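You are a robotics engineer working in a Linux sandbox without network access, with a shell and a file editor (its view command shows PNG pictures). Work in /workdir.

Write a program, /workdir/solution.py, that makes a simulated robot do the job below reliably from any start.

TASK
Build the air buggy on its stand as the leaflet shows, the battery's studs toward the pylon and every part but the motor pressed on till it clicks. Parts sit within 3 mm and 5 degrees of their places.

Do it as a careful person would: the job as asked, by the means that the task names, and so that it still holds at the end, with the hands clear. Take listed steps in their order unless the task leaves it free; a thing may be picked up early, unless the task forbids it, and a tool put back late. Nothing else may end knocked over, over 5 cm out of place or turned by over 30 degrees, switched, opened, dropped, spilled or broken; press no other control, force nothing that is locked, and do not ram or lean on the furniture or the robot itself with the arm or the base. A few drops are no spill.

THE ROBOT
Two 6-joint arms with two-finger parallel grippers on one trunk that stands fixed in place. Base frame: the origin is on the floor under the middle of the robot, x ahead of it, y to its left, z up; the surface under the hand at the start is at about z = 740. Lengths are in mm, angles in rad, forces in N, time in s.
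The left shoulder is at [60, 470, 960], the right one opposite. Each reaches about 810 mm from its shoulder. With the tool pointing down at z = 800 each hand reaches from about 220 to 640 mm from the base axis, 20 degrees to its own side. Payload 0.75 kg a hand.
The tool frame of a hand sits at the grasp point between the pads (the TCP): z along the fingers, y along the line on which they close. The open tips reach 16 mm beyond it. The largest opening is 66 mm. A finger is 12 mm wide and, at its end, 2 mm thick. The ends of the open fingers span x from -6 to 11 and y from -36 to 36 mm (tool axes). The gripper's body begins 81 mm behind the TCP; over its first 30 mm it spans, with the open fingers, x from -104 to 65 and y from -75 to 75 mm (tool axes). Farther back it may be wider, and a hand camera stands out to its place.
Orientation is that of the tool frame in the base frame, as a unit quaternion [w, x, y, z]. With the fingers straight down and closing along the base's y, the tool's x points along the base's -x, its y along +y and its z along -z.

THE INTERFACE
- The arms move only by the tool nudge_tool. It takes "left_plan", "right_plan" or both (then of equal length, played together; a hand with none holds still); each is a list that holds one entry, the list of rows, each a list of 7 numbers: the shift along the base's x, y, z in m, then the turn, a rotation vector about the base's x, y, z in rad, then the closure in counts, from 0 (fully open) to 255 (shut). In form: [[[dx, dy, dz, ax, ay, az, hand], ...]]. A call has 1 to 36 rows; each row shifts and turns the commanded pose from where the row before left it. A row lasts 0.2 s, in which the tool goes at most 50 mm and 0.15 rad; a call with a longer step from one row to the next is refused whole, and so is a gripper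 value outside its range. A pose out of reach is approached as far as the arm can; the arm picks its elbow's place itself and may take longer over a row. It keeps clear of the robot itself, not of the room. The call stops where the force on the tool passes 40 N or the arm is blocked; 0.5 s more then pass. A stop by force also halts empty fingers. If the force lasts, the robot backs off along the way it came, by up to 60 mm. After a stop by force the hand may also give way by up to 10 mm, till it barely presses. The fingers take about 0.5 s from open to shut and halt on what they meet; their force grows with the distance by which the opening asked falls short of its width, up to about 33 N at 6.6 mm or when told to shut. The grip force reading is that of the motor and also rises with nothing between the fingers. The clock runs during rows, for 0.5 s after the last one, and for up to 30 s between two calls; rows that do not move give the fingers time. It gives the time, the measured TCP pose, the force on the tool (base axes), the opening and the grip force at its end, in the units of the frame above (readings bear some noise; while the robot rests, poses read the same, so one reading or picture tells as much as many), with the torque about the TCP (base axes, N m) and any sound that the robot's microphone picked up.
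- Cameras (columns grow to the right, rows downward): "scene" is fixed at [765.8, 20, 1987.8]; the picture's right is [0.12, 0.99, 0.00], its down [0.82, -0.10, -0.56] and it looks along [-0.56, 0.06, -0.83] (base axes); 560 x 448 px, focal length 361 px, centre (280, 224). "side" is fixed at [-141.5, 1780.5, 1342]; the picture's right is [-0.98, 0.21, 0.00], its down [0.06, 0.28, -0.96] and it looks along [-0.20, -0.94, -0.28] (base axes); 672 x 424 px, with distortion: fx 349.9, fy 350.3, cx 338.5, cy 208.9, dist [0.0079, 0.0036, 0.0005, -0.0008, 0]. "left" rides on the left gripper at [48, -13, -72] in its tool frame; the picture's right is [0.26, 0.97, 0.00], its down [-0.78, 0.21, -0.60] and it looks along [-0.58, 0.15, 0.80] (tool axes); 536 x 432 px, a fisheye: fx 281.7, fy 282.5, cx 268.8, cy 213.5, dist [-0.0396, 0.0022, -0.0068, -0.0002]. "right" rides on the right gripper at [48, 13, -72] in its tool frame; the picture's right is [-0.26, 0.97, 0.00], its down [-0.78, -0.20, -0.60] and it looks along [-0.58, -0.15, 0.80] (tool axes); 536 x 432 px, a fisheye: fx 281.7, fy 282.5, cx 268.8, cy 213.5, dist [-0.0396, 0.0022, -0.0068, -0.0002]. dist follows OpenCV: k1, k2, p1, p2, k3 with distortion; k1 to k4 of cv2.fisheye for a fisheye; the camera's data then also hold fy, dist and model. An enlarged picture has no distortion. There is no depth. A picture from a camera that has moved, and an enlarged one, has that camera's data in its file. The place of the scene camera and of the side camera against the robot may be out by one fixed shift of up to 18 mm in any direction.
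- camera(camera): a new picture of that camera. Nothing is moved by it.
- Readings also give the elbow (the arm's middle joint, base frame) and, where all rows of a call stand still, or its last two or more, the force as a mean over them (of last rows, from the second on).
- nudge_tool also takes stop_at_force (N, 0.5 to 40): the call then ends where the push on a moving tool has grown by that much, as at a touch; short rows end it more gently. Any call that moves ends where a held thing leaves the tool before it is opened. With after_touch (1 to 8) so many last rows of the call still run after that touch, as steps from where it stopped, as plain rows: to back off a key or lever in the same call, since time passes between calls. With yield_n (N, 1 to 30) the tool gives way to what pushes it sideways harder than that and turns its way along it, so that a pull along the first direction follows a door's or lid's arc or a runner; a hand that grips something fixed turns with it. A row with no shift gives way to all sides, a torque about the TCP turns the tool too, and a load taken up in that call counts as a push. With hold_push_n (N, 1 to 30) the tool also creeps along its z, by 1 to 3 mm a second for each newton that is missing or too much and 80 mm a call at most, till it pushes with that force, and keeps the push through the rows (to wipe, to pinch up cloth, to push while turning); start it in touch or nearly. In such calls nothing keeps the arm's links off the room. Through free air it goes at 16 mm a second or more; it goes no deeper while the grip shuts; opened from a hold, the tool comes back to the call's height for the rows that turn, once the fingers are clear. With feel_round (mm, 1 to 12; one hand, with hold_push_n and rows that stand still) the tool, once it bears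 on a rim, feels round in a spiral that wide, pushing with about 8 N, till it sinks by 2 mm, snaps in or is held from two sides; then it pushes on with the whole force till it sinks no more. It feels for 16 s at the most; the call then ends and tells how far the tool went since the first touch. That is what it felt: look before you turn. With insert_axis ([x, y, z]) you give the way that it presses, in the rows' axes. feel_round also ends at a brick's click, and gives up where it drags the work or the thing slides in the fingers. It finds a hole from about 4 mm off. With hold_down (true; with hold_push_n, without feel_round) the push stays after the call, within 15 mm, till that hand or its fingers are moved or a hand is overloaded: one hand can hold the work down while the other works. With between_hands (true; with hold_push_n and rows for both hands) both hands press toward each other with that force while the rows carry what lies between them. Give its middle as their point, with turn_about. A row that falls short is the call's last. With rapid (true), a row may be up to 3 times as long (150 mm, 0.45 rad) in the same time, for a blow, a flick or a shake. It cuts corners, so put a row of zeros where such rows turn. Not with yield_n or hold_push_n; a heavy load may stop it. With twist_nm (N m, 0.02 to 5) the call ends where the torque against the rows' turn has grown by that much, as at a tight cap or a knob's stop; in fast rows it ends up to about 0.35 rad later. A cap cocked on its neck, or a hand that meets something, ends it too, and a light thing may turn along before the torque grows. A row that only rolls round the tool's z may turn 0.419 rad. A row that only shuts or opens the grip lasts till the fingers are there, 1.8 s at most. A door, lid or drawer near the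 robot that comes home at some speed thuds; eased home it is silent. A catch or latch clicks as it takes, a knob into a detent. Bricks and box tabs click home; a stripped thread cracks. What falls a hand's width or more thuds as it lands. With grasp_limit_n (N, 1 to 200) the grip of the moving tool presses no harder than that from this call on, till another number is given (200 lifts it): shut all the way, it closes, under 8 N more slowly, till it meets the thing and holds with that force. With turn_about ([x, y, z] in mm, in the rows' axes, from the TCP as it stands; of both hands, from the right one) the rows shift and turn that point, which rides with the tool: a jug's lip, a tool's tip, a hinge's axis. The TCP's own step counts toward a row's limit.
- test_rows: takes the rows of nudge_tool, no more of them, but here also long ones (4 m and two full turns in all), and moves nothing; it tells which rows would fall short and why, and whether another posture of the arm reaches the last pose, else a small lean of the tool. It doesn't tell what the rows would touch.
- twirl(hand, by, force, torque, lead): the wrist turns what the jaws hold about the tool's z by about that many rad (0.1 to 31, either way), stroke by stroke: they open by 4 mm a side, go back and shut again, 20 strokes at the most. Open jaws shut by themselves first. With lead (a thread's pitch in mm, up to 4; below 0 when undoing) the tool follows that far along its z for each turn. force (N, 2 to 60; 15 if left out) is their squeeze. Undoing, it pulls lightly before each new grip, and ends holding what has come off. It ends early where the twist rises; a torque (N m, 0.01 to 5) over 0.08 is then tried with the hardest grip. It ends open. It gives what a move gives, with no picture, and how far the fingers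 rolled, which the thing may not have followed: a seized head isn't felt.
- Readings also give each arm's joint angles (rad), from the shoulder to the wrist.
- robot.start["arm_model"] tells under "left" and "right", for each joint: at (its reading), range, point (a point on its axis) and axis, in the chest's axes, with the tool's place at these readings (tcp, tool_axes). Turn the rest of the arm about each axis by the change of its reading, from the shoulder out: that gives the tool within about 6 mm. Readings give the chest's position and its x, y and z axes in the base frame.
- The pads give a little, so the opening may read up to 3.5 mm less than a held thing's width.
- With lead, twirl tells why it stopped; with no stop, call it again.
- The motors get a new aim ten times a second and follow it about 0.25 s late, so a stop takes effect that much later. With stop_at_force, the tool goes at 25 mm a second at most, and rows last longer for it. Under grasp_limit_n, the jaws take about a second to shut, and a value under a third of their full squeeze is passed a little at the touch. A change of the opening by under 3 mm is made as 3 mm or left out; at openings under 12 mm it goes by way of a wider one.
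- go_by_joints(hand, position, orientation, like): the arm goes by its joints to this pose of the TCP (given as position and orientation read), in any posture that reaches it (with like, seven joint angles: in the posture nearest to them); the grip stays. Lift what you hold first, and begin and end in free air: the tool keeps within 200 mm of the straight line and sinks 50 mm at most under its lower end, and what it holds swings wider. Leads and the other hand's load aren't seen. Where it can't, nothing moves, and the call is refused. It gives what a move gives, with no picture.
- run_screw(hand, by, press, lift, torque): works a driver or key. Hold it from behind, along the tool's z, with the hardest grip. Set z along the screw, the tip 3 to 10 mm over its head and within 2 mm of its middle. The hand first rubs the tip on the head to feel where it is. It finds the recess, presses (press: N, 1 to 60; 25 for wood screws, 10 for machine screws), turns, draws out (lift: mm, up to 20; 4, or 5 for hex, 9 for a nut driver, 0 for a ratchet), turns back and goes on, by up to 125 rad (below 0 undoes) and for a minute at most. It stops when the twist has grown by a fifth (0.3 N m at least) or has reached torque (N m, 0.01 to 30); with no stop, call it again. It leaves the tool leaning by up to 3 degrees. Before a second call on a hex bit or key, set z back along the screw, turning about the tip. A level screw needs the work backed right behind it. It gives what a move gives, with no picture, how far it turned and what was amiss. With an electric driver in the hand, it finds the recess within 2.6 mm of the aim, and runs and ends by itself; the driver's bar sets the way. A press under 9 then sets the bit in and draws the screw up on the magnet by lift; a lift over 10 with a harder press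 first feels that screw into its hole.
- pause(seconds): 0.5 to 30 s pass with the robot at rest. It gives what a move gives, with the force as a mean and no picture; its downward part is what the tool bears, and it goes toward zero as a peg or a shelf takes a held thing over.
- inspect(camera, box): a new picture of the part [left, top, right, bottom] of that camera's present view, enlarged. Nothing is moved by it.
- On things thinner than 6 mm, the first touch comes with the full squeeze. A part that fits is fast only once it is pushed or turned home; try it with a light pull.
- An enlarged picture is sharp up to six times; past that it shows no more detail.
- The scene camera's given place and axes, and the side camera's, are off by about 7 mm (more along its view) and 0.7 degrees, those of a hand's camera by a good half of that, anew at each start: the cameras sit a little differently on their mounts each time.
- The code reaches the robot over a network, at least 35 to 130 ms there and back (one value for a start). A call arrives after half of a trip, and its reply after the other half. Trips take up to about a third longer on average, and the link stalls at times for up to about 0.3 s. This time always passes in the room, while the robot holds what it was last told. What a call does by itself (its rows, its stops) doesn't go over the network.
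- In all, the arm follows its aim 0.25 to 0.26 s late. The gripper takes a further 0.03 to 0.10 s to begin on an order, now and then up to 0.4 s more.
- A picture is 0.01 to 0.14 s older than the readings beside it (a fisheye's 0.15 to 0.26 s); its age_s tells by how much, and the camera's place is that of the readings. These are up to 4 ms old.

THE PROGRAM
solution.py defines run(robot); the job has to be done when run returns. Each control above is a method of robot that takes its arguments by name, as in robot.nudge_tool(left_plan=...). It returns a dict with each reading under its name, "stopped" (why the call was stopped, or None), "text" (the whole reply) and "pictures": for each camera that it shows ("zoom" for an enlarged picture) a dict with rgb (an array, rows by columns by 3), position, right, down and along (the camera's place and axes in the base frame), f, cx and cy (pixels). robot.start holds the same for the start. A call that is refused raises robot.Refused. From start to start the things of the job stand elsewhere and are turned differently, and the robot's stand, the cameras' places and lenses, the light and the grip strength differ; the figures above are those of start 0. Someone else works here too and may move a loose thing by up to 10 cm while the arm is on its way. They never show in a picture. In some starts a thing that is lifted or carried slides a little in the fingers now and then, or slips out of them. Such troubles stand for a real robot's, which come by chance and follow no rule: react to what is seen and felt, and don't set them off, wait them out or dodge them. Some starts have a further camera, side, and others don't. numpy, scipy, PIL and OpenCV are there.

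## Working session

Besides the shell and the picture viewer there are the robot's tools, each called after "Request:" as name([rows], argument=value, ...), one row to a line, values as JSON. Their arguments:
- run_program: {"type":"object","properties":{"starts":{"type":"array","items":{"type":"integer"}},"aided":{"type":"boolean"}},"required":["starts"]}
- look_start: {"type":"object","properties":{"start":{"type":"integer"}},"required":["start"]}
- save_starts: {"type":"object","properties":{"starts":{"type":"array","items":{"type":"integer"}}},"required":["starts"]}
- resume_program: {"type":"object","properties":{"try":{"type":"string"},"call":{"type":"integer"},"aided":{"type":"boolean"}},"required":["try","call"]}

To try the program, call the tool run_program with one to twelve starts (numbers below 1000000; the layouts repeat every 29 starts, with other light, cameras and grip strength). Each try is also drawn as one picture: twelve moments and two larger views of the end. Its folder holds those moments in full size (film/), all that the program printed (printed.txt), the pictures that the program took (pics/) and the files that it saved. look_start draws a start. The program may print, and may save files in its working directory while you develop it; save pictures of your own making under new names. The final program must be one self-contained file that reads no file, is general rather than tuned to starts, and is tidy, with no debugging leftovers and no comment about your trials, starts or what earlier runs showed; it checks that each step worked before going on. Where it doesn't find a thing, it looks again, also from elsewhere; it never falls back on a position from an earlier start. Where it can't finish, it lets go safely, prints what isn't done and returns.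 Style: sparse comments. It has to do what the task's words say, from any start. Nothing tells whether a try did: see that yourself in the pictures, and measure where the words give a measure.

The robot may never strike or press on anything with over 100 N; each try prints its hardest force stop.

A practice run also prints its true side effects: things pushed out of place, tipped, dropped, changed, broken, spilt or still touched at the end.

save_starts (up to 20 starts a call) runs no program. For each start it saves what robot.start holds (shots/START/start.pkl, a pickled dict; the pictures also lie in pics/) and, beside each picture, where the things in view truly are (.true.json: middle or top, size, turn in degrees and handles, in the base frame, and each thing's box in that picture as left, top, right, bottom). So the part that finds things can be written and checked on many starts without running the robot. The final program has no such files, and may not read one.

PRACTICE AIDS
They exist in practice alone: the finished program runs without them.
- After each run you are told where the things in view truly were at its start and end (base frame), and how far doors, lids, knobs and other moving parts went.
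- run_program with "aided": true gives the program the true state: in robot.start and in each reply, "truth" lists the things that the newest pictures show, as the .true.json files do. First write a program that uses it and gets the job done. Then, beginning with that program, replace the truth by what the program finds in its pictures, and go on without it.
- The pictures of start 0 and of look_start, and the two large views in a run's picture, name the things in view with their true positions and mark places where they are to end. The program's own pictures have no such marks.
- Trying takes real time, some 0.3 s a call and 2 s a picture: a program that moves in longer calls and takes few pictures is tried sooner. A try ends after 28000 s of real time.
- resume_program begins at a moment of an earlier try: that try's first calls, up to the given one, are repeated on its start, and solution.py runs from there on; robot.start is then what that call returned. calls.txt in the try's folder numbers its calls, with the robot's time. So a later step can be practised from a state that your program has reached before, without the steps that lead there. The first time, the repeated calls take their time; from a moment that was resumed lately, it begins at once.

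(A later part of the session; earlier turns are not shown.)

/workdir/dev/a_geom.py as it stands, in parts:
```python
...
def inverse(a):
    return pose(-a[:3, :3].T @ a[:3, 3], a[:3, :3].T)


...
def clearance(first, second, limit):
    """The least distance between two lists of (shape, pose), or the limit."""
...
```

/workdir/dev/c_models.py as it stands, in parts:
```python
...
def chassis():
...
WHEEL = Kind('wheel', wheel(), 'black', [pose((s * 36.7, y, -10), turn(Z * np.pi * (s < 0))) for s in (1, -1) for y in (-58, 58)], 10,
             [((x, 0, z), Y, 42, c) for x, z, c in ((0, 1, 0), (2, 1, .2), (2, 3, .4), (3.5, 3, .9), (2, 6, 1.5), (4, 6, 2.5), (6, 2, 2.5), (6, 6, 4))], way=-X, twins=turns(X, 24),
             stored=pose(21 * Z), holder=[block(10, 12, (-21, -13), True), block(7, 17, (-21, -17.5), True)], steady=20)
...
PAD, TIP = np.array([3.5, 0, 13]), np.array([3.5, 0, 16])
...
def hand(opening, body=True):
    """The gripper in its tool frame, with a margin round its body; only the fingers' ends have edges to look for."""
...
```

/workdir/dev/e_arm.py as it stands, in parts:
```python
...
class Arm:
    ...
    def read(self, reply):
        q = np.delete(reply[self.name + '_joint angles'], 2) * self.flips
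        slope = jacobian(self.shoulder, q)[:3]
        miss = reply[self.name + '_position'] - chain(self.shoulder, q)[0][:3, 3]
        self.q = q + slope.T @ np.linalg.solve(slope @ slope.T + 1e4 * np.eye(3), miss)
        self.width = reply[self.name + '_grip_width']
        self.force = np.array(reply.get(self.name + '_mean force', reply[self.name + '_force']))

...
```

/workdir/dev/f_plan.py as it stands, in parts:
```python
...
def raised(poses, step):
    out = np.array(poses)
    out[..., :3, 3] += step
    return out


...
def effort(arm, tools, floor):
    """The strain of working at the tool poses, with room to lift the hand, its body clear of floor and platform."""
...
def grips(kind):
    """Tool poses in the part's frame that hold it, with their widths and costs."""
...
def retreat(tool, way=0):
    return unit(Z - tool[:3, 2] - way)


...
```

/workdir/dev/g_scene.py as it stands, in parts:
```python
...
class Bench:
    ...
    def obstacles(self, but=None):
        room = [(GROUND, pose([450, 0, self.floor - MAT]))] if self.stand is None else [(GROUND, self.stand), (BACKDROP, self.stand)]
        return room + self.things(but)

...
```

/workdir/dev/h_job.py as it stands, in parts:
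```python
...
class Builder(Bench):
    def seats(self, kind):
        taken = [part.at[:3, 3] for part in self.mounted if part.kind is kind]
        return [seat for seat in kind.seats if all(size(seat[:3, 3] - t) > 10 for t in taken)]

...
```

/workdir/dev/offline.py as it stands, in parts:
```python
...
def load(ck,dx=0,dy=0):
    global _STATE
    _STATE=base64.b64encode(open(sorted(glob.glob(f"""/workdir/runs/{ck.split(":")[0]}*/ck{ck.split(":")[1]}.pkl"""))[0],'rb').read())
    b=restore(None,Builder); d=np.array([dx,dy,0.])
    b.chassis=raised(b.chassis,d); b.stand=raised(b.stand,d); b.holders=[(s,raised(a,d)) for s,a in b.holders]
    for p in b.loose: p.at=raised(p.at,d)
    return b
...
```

```bash
cd /workdir/dev; cat h_job.py z_debug.py build.py
```

```text
# ---------------------------------------------------------------- handling the parts

def alike(a, b, shift, tilt):
    step = gap(a, b)
    return size(step[:3]) < shift and size(step[3:]) < tilt * DEG


class Builder(Bench):

    def seats(self, kind):
        taken = [part.at[:3, 3] for part in self.mounted if part.kind is kind]
        return [seat for seat in kind.seats if all(size(seat[:3, 3] - t) > 10 for t in taken)]

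    def free_spots(self, spots, radius):
        room = Shape([lathe([(radius, 0), (radius, 30)], sides=12, plain=True)])
        return [s for s in carry(self.stand, spots) if clearance([(room, pose(s))], self.things(), 15) >= 15]

    def stops(self, kind, lying):
        """Poses on the mat, within both arms' reach, in which a part may be set down."""
        spots = self.free_spots(corners((-115, -90), range(-150, 200, 25), [MAT]), kind.shape.radius)
        spots.sort(key=lambda s: max(size(s - arm.base) for arm in self.arms))
        return [raised(yaw @ rest, spot) for spot in spots[:5:2] for rest in lying for yaw in YAWS[::2]]

    def steadying(self, arm, kind, seat):
        """How the arm can hold the work: by the board, in line with a wheel's push, or else by the cab."""
        if kind is WHEEL:
            line = (inverse(self.stand) @ seat)[1, 3]
            spots = self.free_spots(corners((-125, -95, 100), line + np.arange(-90, 91, 30), [MAT]), 5)
            costs = ((carry(inverse(self.stand), spots)[:, 1] - line) / 45) ** 2
        else:
            spots, costs = [carry(self.chassis, BEACON.seats[0][:3, 3])], [0]
        return Bearing(arm, spots, costs, self.floor, self.obstacles())

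    def plan(self, kind):
        holder = next((arm for arm in self.arms if self.held[arm]), None)
        parts = [self.held[holder]] if holder else [part for part in self.loose if part.kind is kind]
        held = holder and (holder, inverse(parts[0].at), holder.width + 1)
        helpers = {}

        def hindrance(arm, tool, width, start, seat):
            way = 0 if seat is None else seat[:3, :3] @ kind.way
            cost = crowding(tool, width + (7 if seat is None else 3.5), self.obstacles(parts[start]), 0 if holder else 0.8, way)
            if seat is not None and kind.steady and np.isfinite(cost):
                cost += (max(0, abs(np.cross(tool[:3, 3] - arm.base, way)[2]) - 460) / 22) ** 2
                key = arm, round(seat[1, 3])
                if key not in helpers:
                    helpers[key] = self.steadying(arm.partner, kind, seat)
                cost += helpers[key].beside(balls(arm, tool, width + 8))[0]
            return cost

        starts = [holder.tool @ p.at if holder else p.at for p in parts]
        seats = [self.chassis @ seat for seat in self.seats(kind)]
        upright = [rest for rest in rests(kind) if (kind.twins[:, :3, :3] @ rest[2, :3] @ kind.stored[2, :3]).max() > 0.95]
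        best = np.inf, None
        for lying, enough in (([], 11), (upright, 40), (rests(kind)[:3], np.inf)):
            best = min(best, first_move(self.arms, kind, starts, self.stops(kind, lying), seats, self.floor, hindrance, held), key=lambda o: o[0])
            if best[0] < enough:
                note('plan', kind.name, float(best[0]))  #dev
                return parts[best[1][0]], *best[1][1:]
        raise Trouble(f'no grip takes the {kind.name} to its place')

    # ------------------------------------------------------------ looking

    def refit(self, picture, kind, at, doubt, screens):
        """The part's pose as the picture shows it near the given one, or None."""
        if not picture:
            return None
        guesses = at @ turns(Y, 36)[np.arange(-6, 6)] if kind is PROPELLER else at
        score, found, covariance = Fit(picture, kind.shape, screens).best(guesses, doubt, 4 if kind is PROPELLER else 24, 7)
        note('part', kind.name, score, gap(at, found) / [1, 1, 1, DEG, DEG, DEG])  #dev
        return None if score < 0.42 else hole_first(picture, found, screens) if kind is WHEEL else found

    def see_loose(self, arm, part):
        """Brings the part's pose up to date, and tells whether it lay about as thought."""
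        before = part.at
        part.at = self.refit(arm.photograph(part.points(), 10), part.kind, before, spread((3.5, 3.5, 1.5), (1.5, 1.5, 4)),
                             self.things(part) + self.hands())
        if part.at is None:
            self.loose.remove(part)
            self.last_seen = before[:3, 3]
            raise Trouble(f'the {part.kind.name} is not where it was')
        note('height', part.at[2, 3] - self.floor - part.kind.stored[2, 3])  #dev
        return alike(before, part.at, 6, 8)

    def see_held(self, arm):
        """Brings the held part's pose up to date, and tells whether it lay about as thought."""
        part = self.held[arm]
        picture, before = arm.photograph(carry(arm.tool, part.points()), 9), part.at
        pivot = lever(arm.tool @ pose(PAD), carry(arm.tool, before[:3, 3]))
        doubt = pivot @ spread((2, 0.5, 2), (1.5, 6, 1.5)) @ pivot.T
        screens = [(a.fingers(False), a.tool) for a in self.arms] + [(self.buggy, self.chassis)]
        at = self.refit(picture, part.kind, arm.tool @ before, doubt, screens) if arm.width > 3 else None
        if at is None:
            raise Trouble(f'the {part.kind.name} is not in the fingers as it should be')
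        part.at = inverse(arm.tool) @ at
        return alike(before, part.at, 2.5, 4)

    def see_buggy(self, arm, near):
        points = carry(self.chassis, self.buggy.at)
        picture = arm.photograph(points[size(points - near) < 85], 3)
        if picture:
            score, at, _ = Fit(picture, self.buggy, self.hands()).best(self.chassis, spread((2, 2, 0.7), (0.7, 0.5, 1.5)), 12)
            note('buggy', score, gap(self.stand, at) / [1, 1, 1, DEG, DEG, DEG])  #dev
            if score > 0.42:
                self.chassis = at
                return
        raise Trouble('the buggy is not where it was')

    # ------------------------------------------------------------ taking and setting down

    def pick(self, part, arm, tool, width):
        grip = inverse(part.at) @ tool
        self.park(arm.partner)
        arm.grip(width + 24)
        self.travel(arm, raised(tool, 40 * retreat(tool)))
        if not self.see_loose(arm, part):
            return
        arm.grip(width + 8)
        tool = part.at @ grip
        arm.slide(raised(tool, 14 * retreat(tool)))
        arm.settle(raised(tool, 14 * retreat(tool)), across=1.2, along=3, way=retreat(tool))
        arm.slide(raised(tool, 1.5 * retreat(tool)), 3)
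        arm.settle(tool, across=0.6, along=0.7)
        arm.grip(0)
        note('shut', arm.width, width, arm.miss(tool, PAD) / [1, 1, 1, DEG, DEG, DEG])  #dev
        if abs(arm.width + 1.3 - width) > 2.7:
            arm.grip(width + 8)
            raise Trouble(f'the fingers missed the {part.kind.name}')
        self.loose.remove(part)
        part.at, self.held[arm] = inverse(arm.tool) @ part.at, part
        start = arm.tool
        arm.slide(raised(start, 14 * Z), 3)
        arm.slide(raised(start, 26 * Z))
        self.see_held(arm)

    def let_go(self, arm, way=0):
        self.held[arm] = None
        arm.grip(arm.width + 6.5)
        self.withdraw(arm, way)

    def withdraw(self, arm, way=0):
        clear = raised(arm.tool, 12 * retreat(arm.tool, way))
        arm.slide(clear, 4)
        arm.slide(raised(clear, 28 * retreat(clear)))

    def set_down(self, arm, place):
        part = self.held[arm]
        self.travel(arm, raised(place @ inverse(part.at), 14 * Z))
        if not self.see_held(arm):
            return
        goal = place @ inverse(part.at)
        arm.slide(raised(goal, 2.5 * Z), 3)
        arm.settle(raised(goal, -0.8 * Z), across=2, along=0.5, tries=4)
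        note('down', arm.miss(goal, PAD) / [1, 1, 1, DEG, DEG, DEG], arm.force)  #dev
        part.at = raised(place, (arm.tool @ part.at - place)[:3, 3] * [1, 1, 0])
        self.loose.append(part)
        self.let_go(arm)

    # ------------------------------------------------------------ pressing on

    def steady(self, arm, tool, force):
        """Bears down with the shut fingertips on what lies under them at the tool pose."""
        if tool is None:
            raise Trouble(f'the {arm.name} hand has no room to hold the work')
        arm.grip(0)
        self.travel(arm, raised(tool, 6 * Z + 25 * retreat(tool)))
        arm.slide(raised(tool, 6 * Z), 5)
        arm.settle(raised(tool, 3 * Z), TIP, across=1, along=1.5)
        arm.settle(raised(tool, -1 * Z), TIP, across=2, along=1, tries=2)
        for share in (0.3, 1):
            arm.bear(-share * force * Z, TIP, tool)
        note('steady', arm.name, np.arccos(-tool[2, 2]) / DEG, arm.miss(tool, TIP) / [1, 1, 1, DEG, DEG, DEG], arm.force)  #dev

    def lift_off(self, arm):
        arm.bear(0 * Z, TIP, arm.tool)
        self.withdraw(arm)

    def aim(self, arm, seat, short=0):
        """The tool pose that has the held part so many mm short of the seat."""
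        part = self.held[arm]
        return self.chassis @ seat @ pose(-short * part.kind.way) @ inverse(part.at)

    def push_home(self, arm, seat):
        """Creeps into the lead-in and then presses harder and harder. Tells whether the part went home."""
        part, kind, clicks = self.held[arm], self.held[arm].kind, arm.clicks
        way, goal, depths = (self.chassis @ seat)[:3, :3] @ kind.way, self.aim(arm, seat), kind.shape.points @ kind.way
        nose, tail = carry(part.at, np.outer((depths.max(), depths.min()), kind.way))
        # Beyond the stand's ends, a push from above leans toward its middle, so that the buggy doesn't tip.
        lean = 0 if kind.steady or abs(seat[1, 3]) < 45 else -0.22 * np.sign(seat[1, 3]) * self.chassis[:3, 1]

        def short():
            return arm.miss(goal, nose)[:3] @ way

        def state():  #dev
            miss = arm.miss(goal, nose)  #dev
            return miss[:3] @ way, miss[:3] - (miss[:3] @ way) * way, miss[3:] / DEG, arm.force  #dev

        stalls = 0
        try:
            for _ in range(40):
                before, aside = short(), size(np.cross(arm.miss(goal, nose)[:3], way))
                if stalls == 4 or before < (1 if kind is MOTOR else kind.travel - 3):
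                    break
                waiting = aside > 0.6 and kind.travel < before < kind.travel + 2
                arm.correct(raised(goal, -way * (before - (0.2 if waiting else 1.5))), nose, way, 1)
                note('in', *state())  #dev
                stalls = stalls + 1 if before - short() < 0.3 and not waiting else 0
            if short() > kind.travel + 1.5:
                return False
            for force in (2, 3) if kind is MOTOR else (4, 7, 10, 13, 16, 18, 20, 22, 25, 28):
                arm.bear(force * (way + lean), tail, goal)
                note('bear', force, *state())  #dev
                if arm.clicks > clicks or short() < -9 or short() > 3.5 and force > 15:
                    break
        except Stopped:
            pass
        arm.bear(0 * way, nose, goal)
        note('seated', arm.clicks - clicks, *state())  #dev
        return short() < 1.5 if kind is MOTOR else arm.clicks > clicks

    def mount(self, arm, place):
        part, kind, helper = self.held[arm], self.held[arm].kind, arm.partner
        seat, way = inverse(self.chassis) @ place, place[:3, :3] @ kind.way
        self.park(helper)
        self.travel(arm, raised(self.aim(arm, seat, kind.travel + (18 if kind in (CAB, CLAMP) else 9)), 6 * Z * (kind.way[2] == 0)))
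        self.see_buggy(arm, place[:3, 3])
        if not self.see_held(arm):
            return
        arm.slide(self.aim(arm, seat, kind.travel + 4.5), 3)
        if kind.steady:
            self.steady(helper, self.steadying(helper, kind, place).beside(balls(arm, self.aim(arm, seat), arm.width + 8))[1], kind.steady)
        self.see_buggy(arm, place[:3, 3])
        home = self.see_held(arm) and self.push_home(arm, seat)
        if home:
            self.see_buggy(arm, place[:3, 3])  #dev
            self.see_held(arm)  #dev
            note('home', gap(seat, inverse(self.chassis) @ arm.tool @ part.at) / [1, 1, 1, DEG, DEG, DEG])  #dev
            part.at = seat
            self.mounted.append(part)
            self.buggy = joined([(CHASSIS.shape, pose())] + [p.body() for p in self.mounted])
            self.let_go(arm, way)
        else:
            arm.slide(raised(arm.tool, way * (arm.miss(self.aim(arm, seat, kind.travel + 9), PAD)[:3] @ way)), 2)
        if kind.steady:
            self.lift_off(helper)
        if not home:
            raise Trouble(f'the {kind.name} did not go home')

    # ------------------------------------------------------------ the job

    def recover(self):
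        """Brings both hands clear after a mishap, and finds out what they still hold."""
        for arm in self.arms:
            arm.bear(0 * Z, TIP, arm.tool)
            if self.held[arm] and arm.width < 3:
                self.held[arm], self.last_seen = None, arm.tool[:3, 3]
            if clearance([(shape, arm.tool @ at) for shape, at in [(arm.fingers(), pose()), *self.load(arm)]], self.obstacles(), 12) < 12:
                self.withdraw(arm)

    def step(self, kind):
        if not any(part.kind is kind for part in [*self.loose, *filter(None, self.held.values())]):
            self.search(kind)
        part, arm, tool, width, place, seated = self.plan(kind)
        if not self.held[arm]:
            self.pick(part, arm, tool, width)
        elif seated:
            self.mount(arm, place)
        else:
            self.set_down(arm, place)

    def search(self, kind):
        targets = carry(self.stand, corners((-130, 0, 110), range(-260, 261, 130), [MAT]))
        self.survey([self.last_seen, *sorted(targets, key=lambda t: size(t - self.last_seen))], True)
        if not any(part.kind is kind for part in self.loose):
            raise Trouble(f'the {kind.name} is not to be seen')

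    def fit(self, kind):
        count, mishaps = len(self.mounted), 0
        for _ in range(30):
            try:
                self.step(kind)
            except Trouble as trouble:
                note('TROUBLE', trouble)  #dev
                mishaps += 1
                self.recover()
                if mishaps > 2:
                    raise
            if len(self.mounted) > count:
                return
        raise Trouble(f'the {kind.name} does not get to its place')

    def prepare(self):
        for arm in self.arms:
            arm.jump(arm.home)
        self.calibrate()
        for a in self.arms: note(a.name, a.offsets * 1e3, a.base, a.mount[:3, 3], a.sag * 1e3)  #dev
        note(self.chassis[:3, 3], turn_of(self.chassis[:3, :3]) / DEG)  #dev
        self.last_seen = carry(self.stand, MAT * Z)
        self.survey(carry(self.stand, [(x, y, MAT) for y in (210, -200) for x in (-60, 60)] + [(0, -130, MAT), (0, 130, MAT)]), False)
        note('missing', [k.name for k in self.missing()])  #dev


def run(robot):
    builder = Builder(robot)
    try:
        if builder.stand is None:
            builder.prepare()
        for kind in LEAFLET[len(builder.mounted):]:
            checkpoint(builder, kind.name)  #dev
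            builder.fit(kind)
        note('DONE')  #dev
    except Trouble as trouble:
        note('GAVE UP', trouble)  #dev
        print('Not done:', trouble)
    for arm in builder.arms:
        builder.park(arm)


import sys as _sys, time as _time, pickle as _pickle
_T0 = _time.time(); _LOG = open('log.txt', 'w'); _N = [0, 0]; _TR = open('trace.pkl', 'wb')
np.set_printoptions(precision=2, suppress=True, linewidth=200)
def note(*a):
    print(f'[{_C[0]} p{_N[0]} {_time.time() - _T0:.0f}s]', *[f'{x:.2f}' if isinstance(x, float) else x for x in a], file=_LOG, flush=True)
def trace(arm, reply):
    _N[1] += 1
    if hasattr(arm, 'aim'): _pickle.dump((_C[0], arm.name, _sys._getframe(3).f_code.co_name, arm.aim, arm.q, arm.sag.copy(), arm.force, arm.width), _TR); _TR.flush()
    t = reply['text']
    if reply['stopped'] or any(w in t for w in ('sound', 'click', 'thud', 'short', 'slid', 'slip', 'hear')):
        note('TEXT', ' | '.join(l for l in t.split('\n') if not l.startswith(('left_', 'right_', 'chest', 'time_s', 'truth', 'left joints', 'right joints')))[:400])
def shown(fit, at, score):
    im = cv2.resize(np.ascontiguousarray(fit.picture.rgb), None, fx=1.25, fy=1.25, interpolation=cv2.INTER_CUBIC)
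    _, px, n, l = fit.trace(at, fit.samples(at))
    for p in px: cv2.circle(im, tuple(int(v) for v in ((p + .5) * 1.25 - .5) * 16), 10, (255, 0, 255), -1, cv2.LINE_AA, 4)
    im = np.ascontiguousarray(im[::-1, ::-1, ::-1]); cv2.putText(im, f'p{_N[0]} c{_C[0]} {score:.2f}', (4, 16), 0, .55, (0, 0, 255), 2)
    cv2.imwrite(f'f{_N[0]:03d}.jpg', im, [1, 85]); _N[0] += 1

_C = [0]
class Counted:
    def __init__(self, robot): self._r = robot
    def __getattr__(self, name):
        v = getattr(self._r, name)
        if name in ('start', 'Refused'): return v
        def call(**k):
            _C[0] += 1
            return v(**k)
        return call
_KINDS = {k.name: k for k in LEAFLET}
def _pack(v):
    if isinstance(v, Part): return ('P', {k: _pack(x) for k, x in v.__dict__.items()})
    if isinstance(v, Kind): return ('K', v.name)
    if isinstance(v, Shape): return ('H', next(k.name for k in LEAFLET if k.holder is v))
    if isinstance(v, list): return ('L', [_pack(x) for x in v])
    if isinstance(v, tuple): return ('T', [_pack(x) for x in v])
    return ('V', v)
def _unpack(v):
    t, x = v
    if t == 'P':
        p = Part(None, None); p.__dict__.update({k: _unpack(y) for k, y in x.items()}); return p
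    return _KINDS[x] if t == 'K' else _KINDS[x].holder if t == 'H' else [_unpack(y) for y in x] if t == 'L' else tuple(_unpack(y) for y in x) if t == 'T' else x
def checkpoint(b, name=''):
    state = dict(calls=_C[0], arms=[{k: (dict(v, rgb=np.zeros(v['rgb'].shape[:2] + (0,))) if k == 'lens' else v) for k, v in a.__dict__.items() if k not in ('robot', 'partner')} for a in b.arms],
                 held=[_pack(b.held[a]) for a in b.arms], rest={k: _pack(v) for k, v in b.__dict__.items() if k not in ('arms', 'held', 'buggy', 'robot')})
    _pickle.dump(state, open(f'ck{_C[0]}.pkl', 'wb')); note('CHECKPOINT', _C[0], name)
def restore(robot, cls):
    import base64
    state = _pickle.loads(base64.b64decode(_STATE))
    b = cls.__new__(cls); b.arms = [Arm.__new__(Arm) for _ in range(2)]
    for a, d in zip(b.arms, state['arms']): a.lost = False; a.__dict__.update(d); a.robot = robot; a.partner = b.arms[a is b.arms[0]]
    b.held = {a: _unpack(h) for a, h in zip(b.arms, state['held'])}
    b.__dict__.update({k: _unpack(v) for k, v in state['rest'].items()})
    b.__dict__.setdefault('last_seen', b.stand[:3, 3])
    b.buggy = joined([(CHASSIS.shape, pose())] + [p.body() for p in b.mounted]); _C[0] = state['calls']
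    return b
_STATE = None
_run, _Builder = run, Builder
def run(robot):
    global Builder
    if _STATE: Builder = lambda r: restore(r, _Builder)
    _run(Counted(robot))
import glob,sys,os,re,base64
# build.py [final] [extra.py ...] [RUN:CALL to resume from a checkpoint]
os.chdir(os.path.dirname(os.path.abspath(__file__)))
s=''.join(open(f).read() for f in sorted(glob.glob('[a-y]_*.py')))
if 'final' in sys.argv: s=''.join(l for l in s.splitlines(True) if not l.rstrip().endswith('#dev'))
else:
    s+=open('z_debug.py').read()
    for f in sys.argv[1:]:
        if ':' in f:
            r,c=f.split(':'); s+='\n_STATE = %r\n'%base64.b64encode(open(glob.glob(f'../runs/{r}*/ck{c}.pkl')[0],'rb').read())
        else: s+='\n'+open(f).read()
compile(s,'solution.py','exec'); open('../solution.py','w').write(s); print(len(s.splitlines()),'lines')
```

```bash
cd /workdir; cat lg sheet.py raw.py dev/look.py dev/dims.py dev/offline.py dev/lib.py dev/tr.py; ls runs/030_start4 | head -30; ls runs/030_start4/ck*
```

```text
#!/bin/bash
# lg RUN[_startN] hide-regex [width]
cat /workdir/runs/$1*/log.txt | sed 's/np.float64//g; s/array//g; s/  */ /g; s/\[ /[/g; s/ \]/]/g' | grep -Ev "${2:-xxxx}" | cut -c1-${3:-160}
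import sys,glob
from PIL import Image
# sheet.py run cols size idx...   (idx: n or a-b, or a file name)
d=sorted(glob.glob(f'/workdir/runs/{sys.argv[1]}*'))[0]; cols=int(sys.argv[2]); sz=int(sys.argv[3]); F=[]
for a in sys.argv[4:]:
    if a[0].isdigit() and '.' not in a:
        lo,hi=(a.split('-')*2)[:2]; F+=[f'{d}/f{i:03d}.jpg' for i in range(int(lo),int(hi)+1)]
    else: F+=sorted(glob.glob(f'{d}/{a}'))
ims=[Image.open(f).convert('RGB') for f in F if glob.glob(f)]; ims=[i.resize((sz,int(sz*i.height/i.width)),Image.LANCZOS) for i in ims]; h=max(i.height for i in ims)
M=Image.new('RGB',(sz*cols,h*((len(ims)+cols-1)//cols)))
for k,i in enumerate(ims): M.paste(i,((k%cols)*sz,(k//cols)*h))
M.save('/workdir/pics/a.png')
import sys,glob,os
from PIL import Image
# raw.py run cols size idx[:x0,y0,x1,y1 in 0..1 of the turned picture]...  (raw zoom pictures, by order of inspect calls)
d=sorted(glob.glob(f'/workdir/runs/{sys.argv[1]}*'))[0]; cols=int(sys.argv[2]); sz=int(sys.argv[3])
Z=sorted(glob.glob(d+'/pics/*_zoom.png'),key=lambda f:int(os.path.basename(f).split('_')[0])); ims=[]
for a in sys.argv[4:]:
    k,_,c=a.partition(':'); im=Image.open(Z[int(k)]).convert('RGB').rotate(180)
    if c: c=eval(c); im=im.crop((int(c[0]*im.width),int(c[1]*im.height),int(c[2]*im.width),int(c[3]*im.height)))
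    ims.append(im.resize((sz,int(sz*im.height/im.width)),Image.LANCZOS))
h=max(i.height for i in ims); M=Image.new('RGB',(sz*cols,h*((len(ims)+cols-1)//cols)))
for k,i in enumerate(ims): M.paste(i,((k%cols)*sz,(k//cols)*h))
M.save('/workdir/pics/a.png')
exec(open('/workdir/dev/offline.py').read().split("if __name__")[0])
import json
from PIL import Image
def shown(*a): pass
def load_trace(run):
    f=open(sorted(glob.glob(f'/workdir/runs/{run}*'))[0]+'/trace.pkl','rb'); out=[]
    while True:
        try: out.append(pickle.load(f))
        except EOFError: return out
def zooms(run):
    d=sorted(glob.glob(f'/workdir/runs/{run}*'))[0]
    Z=sorted(glob.glob(d+'/pics/*_zoom.png'),key=lambda f:int(os.path.basename(f).split('_')[0]))
    calls=[int(l.split()[0]) for l in open(d+'/calls.txt') if 'inspect' in l]
    return list(zip(calls[-len(Z):],Z))
def picture(run,k,b):
    """k-th zoom of the run, with the calibrated camera; sets that arm's q and width"""
    call,f=zooms(run)[k]; j=json.load(open(f[:-3]+'json')); j['rgb']=np.array(Image.open(f).convert('RGB'))
    t=[t for t in load_trace(run) if t[0]<call][-1]; arm=next(a for a in b.arms if a.name==t[1]); arm.q,arm.width=t[4],t[7]
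    return Picture(j,arm.camera),arm
def draw(p,items,k=1.5):
    im=cv2.resize(np.ascontiguousarray(p.rgb),None,fx=k,fy=k,interpolation=cv2.INTER_CUBIC)
    for shape,at,col in items:
        A=inverse(p.camera)@at
        for a,b_ in [e[:2] for s in shape.solids for e in s.edges]+[(l[i-1],l[i]) for l,_ in shape.outlines for i in range(len(l))]:
            u=((p.project(carry(A,[a,b_]))+.5)*k-.5).clip(-1e4,1e4)
            cv2.line(im,tuple((u[0]*16).astype(int).tolist()),tuple((u[1]*16).astype(int).tolist()),col,1,cv2.LINE_AA,4)
    return np.ascontiguousarray(im[::-1,::-1])
def save(ims,cols,sz=500):
    ims=[Image.fromarray(i) for i in ims]; ims=[i.resize((sz,int(sz*i.height/i.width)),Image.LANCZOS) for i in ims]; h=max(i.height for i in ims)
    M=Image.new('RGB',(sz*cols,h*((len(ims)+cols-1)//cols)))
    for k,i in enumerate(ims): M.paste(i,((k%cols)*sz,(k//cols)*h))
    M.save('/workdir/pics/a.png')
exec(open('/workdir/dev/look.py').read())
from scipy.spatial import cKDTree
def note(*a): pass
def fitdims(make,par,views,fixed=(),reaches=(7,5,4,3,2.5,2,2),sig=1.0):
    """views: list of [Picture, pose in camera frame, screens]"""
    free=[k for k in par if k not in fixed]; p0=dict(par)
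    for reach in reaches:
        sh=make(**par); D=[]
        key=lambda s: np.c_[s.at,3*(s.left+s.right),3*np.abs(unit(s.run))]
        for k in free:
            s2=make(**{**par,k:par[k]+0.05}); j=cKDTree(key(s2)).query(key(sh))[1]
            d=s2.at[j]-sh.at; t=unit(s2.run[j]); d-=t*(d*t).sum(1)[:,None]; d[size(d)>0.2]=0; D.append(d/0.05)
        D=np.array(D); n=len(free); H=np.eye(n+6*len(views))*1e-4; g=np.zeros(len(H)); sc=[]
        H[:n,:n]+=np.eye(n)/sig**2; g[:n]+=np.array([p0[k]-par[k] for k in free])/sig**2
        for i,v in enumerate(views):
            f=Fit(v[0],sh,v[2])
            s,v[1],_=f.refine(v[1],v[1],spread(5,4),reaches=(reach+1,reach,reach)); sc.append(s)
            idx=f.samples(v[1]); pts=carry(v[1],sh.at[idx]); idx=idx[v[0].inside(v[0].project(pts))&(pts[:,2]>15)]
            J,off,sure,ln=f.equations(v[1],idx,reach)
            Jd=np.einsum('kni,ni->nk',D[:,idx]@v[1][:3,:3].T,J[:,:3])
            A=np.zeros((len(idx),len(H))); A[:,:n]=Jd; A[:,n+6*i:n+6*i+6]=J
            w=sure*ln/25/(1+(off/(0.6*reach))**2)**2
            H+=A.T@(A*w[:,None]); g+=A.T@(w*off)
        st=np.linalg.solve(H,g); sd=np.sqrt(np.diag(np.linalg.inv(H)))
        for k,name in enumerate(free): par[name]+=st[k]
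        for i,v in enumerate(views): v[1]=shifted(v[1],st[n+6*i:n+6*i+6])
    print(np.array(sc)); print(', '.join(f'{k}={par[k]:.2f}({sd[i]:.2f})' for i,k in enumerate(free)))
    return make(**par)
def dots(v,sh,k=1.5):
    im=cv2.resize(np.ascontiguousarray(v[0].rgb),None,fx=k,fy=k,interpolation=cv2.INTER_CUBIC); f=Fit(v[0],sh,v[2])
    for p in f.trace(v[1],f.samples(v[1]))[1]: cv2.circle(im,tuple(int(x) for x in ((p+.5)*k-.5)*16),16,(0,0,255),-1,cv2.LINE_AA,4)
    return np.ascontiguousarray(im[::-1,::-1])
# offline planning test: python offline.py dx dy
import sys,os,glob,base64,time,pickle
os.chdir('/tmp')
src=''.join(open(f).read() for f in sorted(glob.glob('/workdir/dev/[a-y]_*.py')))+open('/workdir/dev/z_debug.py').read()
exec(compile(src,'sol','exec'))
def note(*a): print('   ',*a)
def load(ck,dx=0,dy=0):
    global _STATE
    _STATE=base64.b64encode(open(sorted(glob.glob(f"""/workdir/runs/{ck.split(":")[0]}*/ck{ck.split(":")[1]}.pkl"""))[0],'rb').read())
    b=restore(None,Builder); d=np.array([dx,dy,0.])
    b.chassis=raised(b.chassis,d); b.stand=raised(b.stand,d); b.holders=[(s,raised(a,d)) for s,a in b.holders]
    for p in b.loose: p.at=raised(p.at,d)
    return b
if __name__=='__main__':
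  for dx,dy in eval(sys.argv[1]):
    b=load('014:133',dx,dy); print('layout',dx,dy)
    for kind in LEAFLET:
        t=time.time(); out=[]
        note=lambda *a: out.append(a)
        try: part,arm,tool,width,place,seated=b.plan(kind)
        except Trouble as e: print(kind.name,e); part=next(p for p in b.loose if p.kind is kind); seated=False
        ch=[o for o in out if o[0]=='chain']
        print(' ',kind.name,round(out[-1][2],1) if out and out[-1][0]=='plan' else None,[(m[0],int(m[1]),float(m[2]),m[3].astype(int).tolist()) for m in ch[-1][1]] if ch else None,ch and ch[-1][2],f'{time.time()-t:.1f}s')
        last=ch[-1][1][-1][3] if ch else b.chassis[:3,3]
        seat=min(b.seats(kind),key=lambda s:size((b.chassis@s)[:3,3]-last))
        b.loose.remove(part); part.at=seat; b.mounted.append(part); b.buggy=joined([(CHASSIS.shape, pose())] + [p.body() for p in b.mounted])
import os; os.environ["OMP_NUM_THREADS"]=os.environ["OPENBLAS_NUM_THREADS"]="1"
import glob,pickle,os
_d=os.path.dirname(os.path.abspath(__file__))
for _f in sorted(glob.glob(_d+'/[a-y]_*.py')): exec(compile(open(_f).read(),_f,'exec'))
from PIL import Image,ImageDraw
def campose(p): return pose(p['position'],np.array([p['right'],p['down'],p['along']]).T)
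def overlay(pic,items,scale=1,rot=180,text='',crop=None):
    im=cv2.resize(np.ascontiguousarray(pic.rgb),None,fx=scale,fy=scale,interpolation=cv2.INTER_CUBIC)
    allp=[]
    for fit,at,col in items:
        pts,px,n,l=fit.trace(pic,at,fit.samples(at)); allp.append(px)
        for p,nn,ll in zip(px,n,l):
            t=np.array([-nn[1],nn[0]])*min(ll,6)*0.3
            a=((p+0.5-t)*scale-0.5)*16; b=((p+0.5+t)*scale-0.5)*16
            cv2.line(im,tuple(int(v) for v in a),tuple(int(v) for v in b),col,1,cv2.LINE_AA,4)
    im=Image.fromarray(im)
    if crop:
        px=np.vstack(allp)*scale; c=(px.min(0)+px.max(0))/2; w=(px.max(0)-px.min(0)).max()/2+12*scale
        im=im.crop((int(c[0]-w),int(c[1]-w),int(c[0]+w),int(c[1]+w))).resize((crop,crop),Image.LANCZOS)
    im=im.rotate(rot); ImageDraw.Draw(im).text((3,3),text,fill=(255,0,255)); return im
def sheet(ims,cols,out='/workdir/pics/a.png'):
    w=max(i.width for i in ims);h=max(i.height for i in ims)
    M=Image.new('RGB',(w*cols,h*((len(ims)+cols-1)//cols)))
    for k,i in enumerate(ims): M.paste(i,((k%cols)*w,(k//cols)*h))
    M.save(out)
np.set_printoptions(precision=2,suppress=True,linewidth=170)
import sys,pickle,glob
exec(open('/workdir/dev/lib.py').read().replace("os.path.dirname(os.path.abspath(__file__))","'/workdir/dev'"))
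def load_trace(run):
    f=open(sorted(glob.glob(f'/workdir/runs/{run}*'))[0]+'/trace.pkl','rb'); out=[]
    while True:
        try: out.append(pickle.load(f))
        except EOFError: return out
SH={'left':np.array([60,470,960.]),'right':np.array([60,-470,960.])}
if __name__=='__main__':
    a,b=map(int,sys.argv[2].split('-'))
    for c,name,caller,aim,q,sag,force,width in load_trace(sys.argv[1]):
        if a<=c<=b:
            A,Q=chain(SH[name],aim)[0],chain(SH[name],q)[0]
            print(c,name[0],caller[:8].ljust(8),Q[:3,3].round(1),'lag',((aim-q)*1e3).round(1),'sag',(sag*1e3).round(0),force.round(0),width)
calls.txt
ck169.pkl
ck231.pkl
ck297.pkl
ck366.pkl
ck426.pkl
ck485.pkl
ck531.pkl
ck587.pkl
ck650.pkl
ck703.pkl
ck747.pkl
ck805.pkl
ck894.pkl
f000.jpg
f001.jpg
f002.jpg
f003.jpg
f004.jpg
f005.jpg
f006.jpg
f007.jpg
f008.jpg
f009.jpg
f010.jpg
f011.jpg
f012.jpg
f013.jpg
f014.jpg
f015.jpg
runs/030_start4/ck169.pkl
runs/030_start4/ck231.pkl
runs/030_start4/ck297.pkl
runs/030_start4/ck366.pkl
runs/030_start4/ck426.pkl
runs/030_start4/ck485.pkl
runs/030_start4/ck531.pkl
runs/030_start4/ck587.pkl
runs/030_start4/ck650.pkl
runs/030_start4/ck703.pkl
runs/030_start4/ck747.pkl
runs/030_start4/ck805.pkl
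runs/030_start4/ck894.pkl
```

View /workdir/start0/pics/000_scene.png

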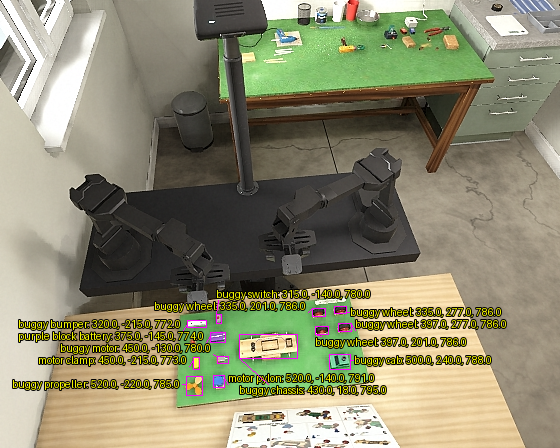

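```bash
cd /workdir; ./lg 030_start0 ' in |chain|bear|hub|buggy|part|CHECK|plan|height|shut|seated|home|TEXT|steady|down' | head -40; ./lg 030_start4 ' in |chain|bear|hub|buggy|part|CHECK|plan|height|shut|seated|home|TEXT|steady|down' | head -40
```

```text
[120 p23 92s] left [-4.18 -3.65 -1.84 7.95 -23.45 7.9] [60.01 469.1 960.1] [48.56 -13.25 -78.3] [0.75 -13. -7.14 -0.59 -1.89 -0.69]
[120 p23 92s] right [17.54 -2.79 -3.63 -54.62 -14.52 37.93] [59.99 -469.1 959.9] [49.14 9.39 -70.96] [-1.46 -25.38 1.97 -2.46 -5.03 1.45]
[120 p23 92s] [434.16 23.91 799.3] [-0.08 -0.12 -0.1]
[128 p24 98s] found wheel 0.69 [339.53 200.87 788.01] [-0.01 -0.07 -0.28]
[130 p25 99s] found wheel 0.66 [339.74 276.97 787.83] [-0.14 0.13 179.88]
[132 p26 100s] found wheel 0.74 [401.46 200.88 787.83] [-0.04 0.11 -0.28]
[134 p27 101s] found wheel 0.71 [401.47 276.72 787.59] [0.18 0.04 179.91]
[136 p28 102s] found cab 0.88 [504.85 239.1 766.85] [-0.1 -0.31 -0.11]
[138 p29 104s] found bumper 0.50 [297.14 257.77 767.27] [3.26 -3.3 -90.07]
[151 p33 111s] found battery 0.80 [379.57 -146.3 767.53] [-0.1 -0.33 -0.16]
[153 p36 112s] found beacon 0.64 [389.31 -226.35 778.45] [-0.62 -0.87 90.06]
[155 p38 114s] found switch 0.83 [319.33 -141.49 778.8] [-0.57 -0.61 179.89]
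[157 p39 115s] found motor 0.58 [453.76 -137.01 783.86] [0.01 -0.25 -0.15]
[159 p40 116s] found pylon 0.74 [525.44 -141.17 767.31] [-0.34 -0.23 179.83]
[161 p41 117s] found clamp 0.82 [454.4 -216.36 768.16] [0.19 -0.92 -0.1]
[163 p42 118s] found propeller 0.86 [524.4 -216.47 780.28] [52.74 -90.96 -90.68]
[163 p42 118s] missing []
[626 p102 523s] TROUBLE the fingers missed the bumper
[642 p103 530s] TROUBLE the fingers missed the bumper
[658 p104 537s] TROUBLE the fingers missed the bumper
[662 p104 538s] GAVE UP the fingers missed the bumper
[126 p24 97s] left [-3.56 -1.35 -6.08 11.03 27.89 -44.21] [60.02 469.59 959.89] [47.6 -14.59 -71.47] [-2.63 -18.32 3.93 1.34 -3.76 -5.19]
[126 p24 97s] right [24.45 3.32 -12. -59.8 24.68 -70.22] [59.98 -469.59 960.11] [46.16 10.82 -71.19] [0.13 -23.65 -7.35 -0.09 1.35 -1.94]
[126 p24 97s] [426.64 75.2 799.32] [-0.03 -0.15 0.1]
[134 p25 102s] found wheel 0.77 [331.71 327.53 788.29] [0.14 -0.16 -179.77]
[136 p26 103s] found wheel 0.77 [331.35 251.76 788.49] [-0.05 -0.07 -179.92]
[138 p27 104s] found wheel 0.73 [393.33 251.83 788.29] [-0.03 0.13 0.13]
[140 p28 105s] found wheel 0.70 [393.2 327.68 788.45] [-0.2 -0.11 -179.72]
[142 p29 107s] found cab 0.89 [496.65 290.7 767.41] [0.02 -0.3 0.1]
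[155 p31 114s] found battery 0.83 [373.76 -94.81 766.49] [0.46 -0.99 0.19]
[157 p34 115s] found beacon 0.63 [382.26 -175.2 778.77] [0.35 -0.58 -31.2]
[159 p36 116s] found switch 0.85 [312.3 -90.42 778.84] [0.41 0.61 -179.89]
[161 p37 117s] found motor 0.56 [447.58 -84.92 782.26] [-0.38 -0.03 -0.22]
[163 p38 118s] found bumper 0.89 [317.66 -165.29 766.53] [-0.11 0.23 90.12]
[165 p39 120s] found pylon 0.75 [518.36 -89.36 767.28] [0.16 -0.24 0.13]
[167 p40 121s] found clamp 0.78 [447.17 -165.15 768.06] [0.1 -0.68 0.11]
[169 p41 122s] found propeller 0.87 [517.31 -164.9 780.15] [52.76 -90.76 -90.62]
[169 p41 122s] missing []
[942 p151 765s] DONE
```

```bash
cd /workdir; python sheet.py 030_start0 4 380 23 28 32 35 37 38 39 40
```

```text
(no output)
```

View /workdir/pics/a.png

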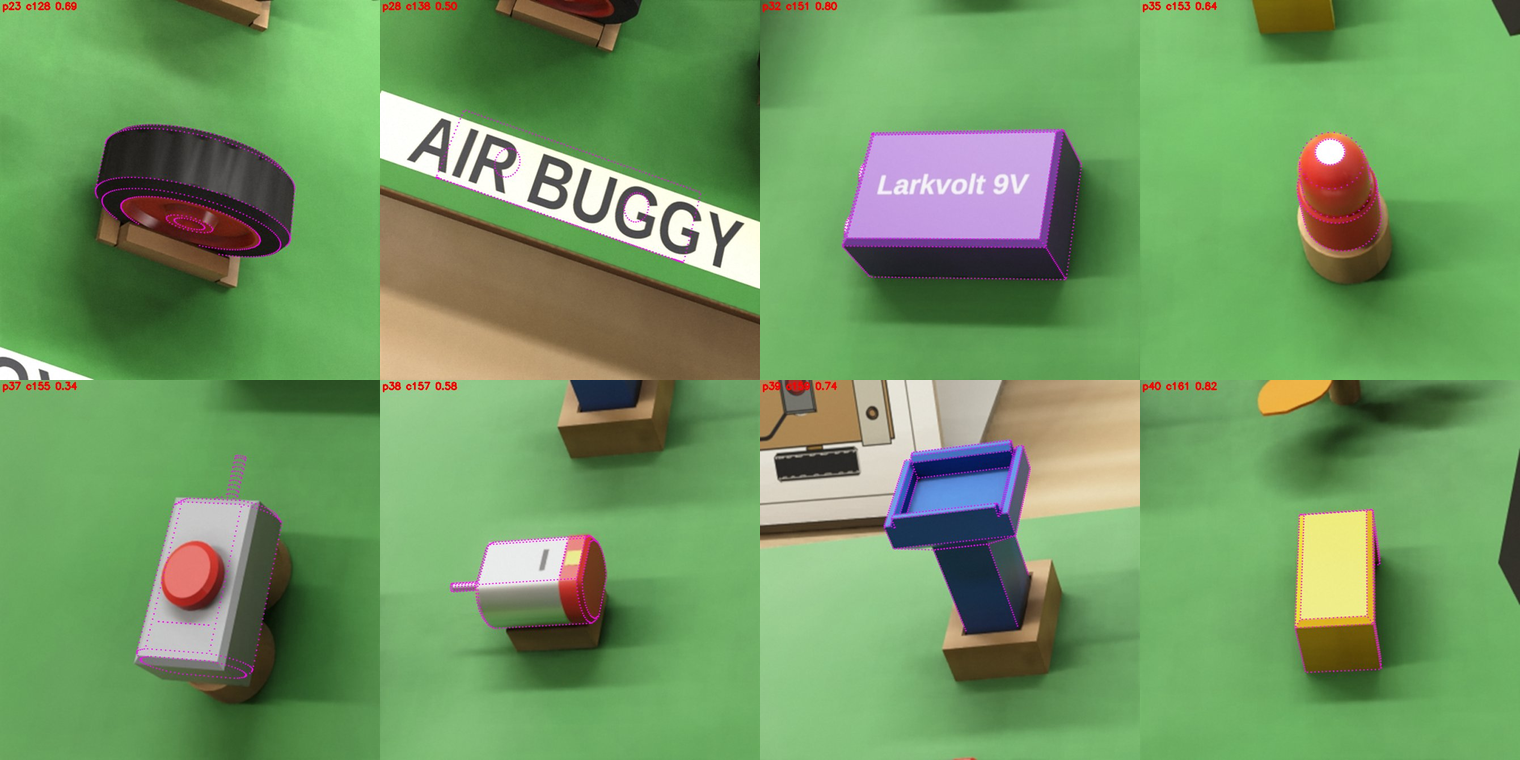

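```bash
cd /workdir/dev; cat > /tmp/t1.py <<'E'
exec(open('/workdir/dev/look.py').read())
b=load('030_start8:367'); kind=WHEEL
print(b.chassis[:3,3], [ (b.chassis@s)[:3,3] for s in b.seats(kind)])
seat=b.chassis@b.seats(kind)[0]; arm=b.arms[1]
fr,w,c=grips(kind)
tools=seat@(kind.twins@fr[:,None])
e=effort(arm,tools,b.floor)
way=seat[:3,:3]@kind.way
idx=np.dstack(np.unravel_index(np.argsort((e+c[:,None]).ravel()),e.shape))[0][:4000]
part=[p for p in b.loose if p.kind is kind][0]
n=0
for g,t in idx:
    if not np.isfinite(e[g,t]): break
    T=tools[g,t]
    r=[clearance([(hand(45.5),raised(T,back*retreat(T,way)))],b.obstacles(part),8) for back in (0,12)]
    if n<15 or min(r[0],r[1]-2.4)>0: print(g,t,round(e[g,t],2),c[g],T[:3,2].round(2),T[:3,1].round(2),(inverse(seat)@T@np.r_[PAD,1])[:3].round(1),np.round(r,1))
    n+=1
    if n>600: break
print(n)
E
python /tmp/t1.py | head -70
```

```text
[ 531.37 -129.31  798.59] [array([569.58, -72.16, 789.43])]
20 1 0.12 0.0 [ 0.34  0.25 -0.91] [0.03 0.96 0.28] [ 0.  -0.3  1. ] [-5.  -0.2]
22 2 0.16 0.0 [ 0.18  0.51 -0.84] [0.03 0.85 0.52] [ 0.  -0.5  0.9] [-8.5 -3.7]
21 1 0.23 0.0 [ 0.34  0.25 -0.91] [-0.03 -0.96 -0.28] [-0.  -0.3  1. ] [-4.8 -0.2]
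16 0 0.34 0.0 [ 0.63 -0.   -0.77] [0.03 1.   0.02] [0. 0. 1.] [-5.7  2.4]
62 1 0.16 0.2 [ 0.34  0.25 -0.91] [0.03 0.96 0.28] [ 2.  -0.3  1. ] [-5.  -0.4]
64 2 0.18 0.2 [ 0.18  0.51 -0.84] [0.03 0.85 0.52] [ 2.  -0.5  0.9] [-8.5 -3.9]
23 2 0.4 0.0 [ 0.18  0.51 -0.84] [-0.03 -0.85 -0.52] [ 0.  -0.5  0.9] [-8.9 -3.7]
17 0 0.42 0.0 [ 0.63 -0.   -0.77] [-0.03 -1.   -0.02] [ 0. -0.  1.] [-5.7  1.4]
63 1 0.24 0.2 [ 0.34  0.25 -0.91] [-0.03 -0.96 -0.28] [ 2.  -0.3  1. ] [-4.8 -0.4]
19 0 0.48 0.0 [ 0.49  0.   -0.87] [-0.03 -1.   -0.02] [-0.  0.  1.] [-4.9  2.4]
58 0 0.33 0.2 [ 0.63 -0.   -0.77] [0.03 1.   0.02] [2. 0. 1.] [-4.6  2.4]
104 1 0.16 0.4 [ 0.34  0.25 -0.91] [0.03 0.96 0.28] [ 2.  -0.8  2.9] [-4.3  0.3]
18 0 0.56 0.0 [ 0.49  0.   -0.87] [0.03 1.   0.02] [ 0. -0.  1.] [-3.   2.4]
106 2 0.17 0.4 [ 0.18  0.51 -0.84] [0.03 0.85 0.52] [ 2.  -1.5  2.6] [-8.2 -3.1]
65 2 0.39 0.2 [ 0.18  0.51 -0.84] [-0.03 -0.85 -0.52] [ 2.  -0.5  0.9] [-8.9 -3.9]
188
```

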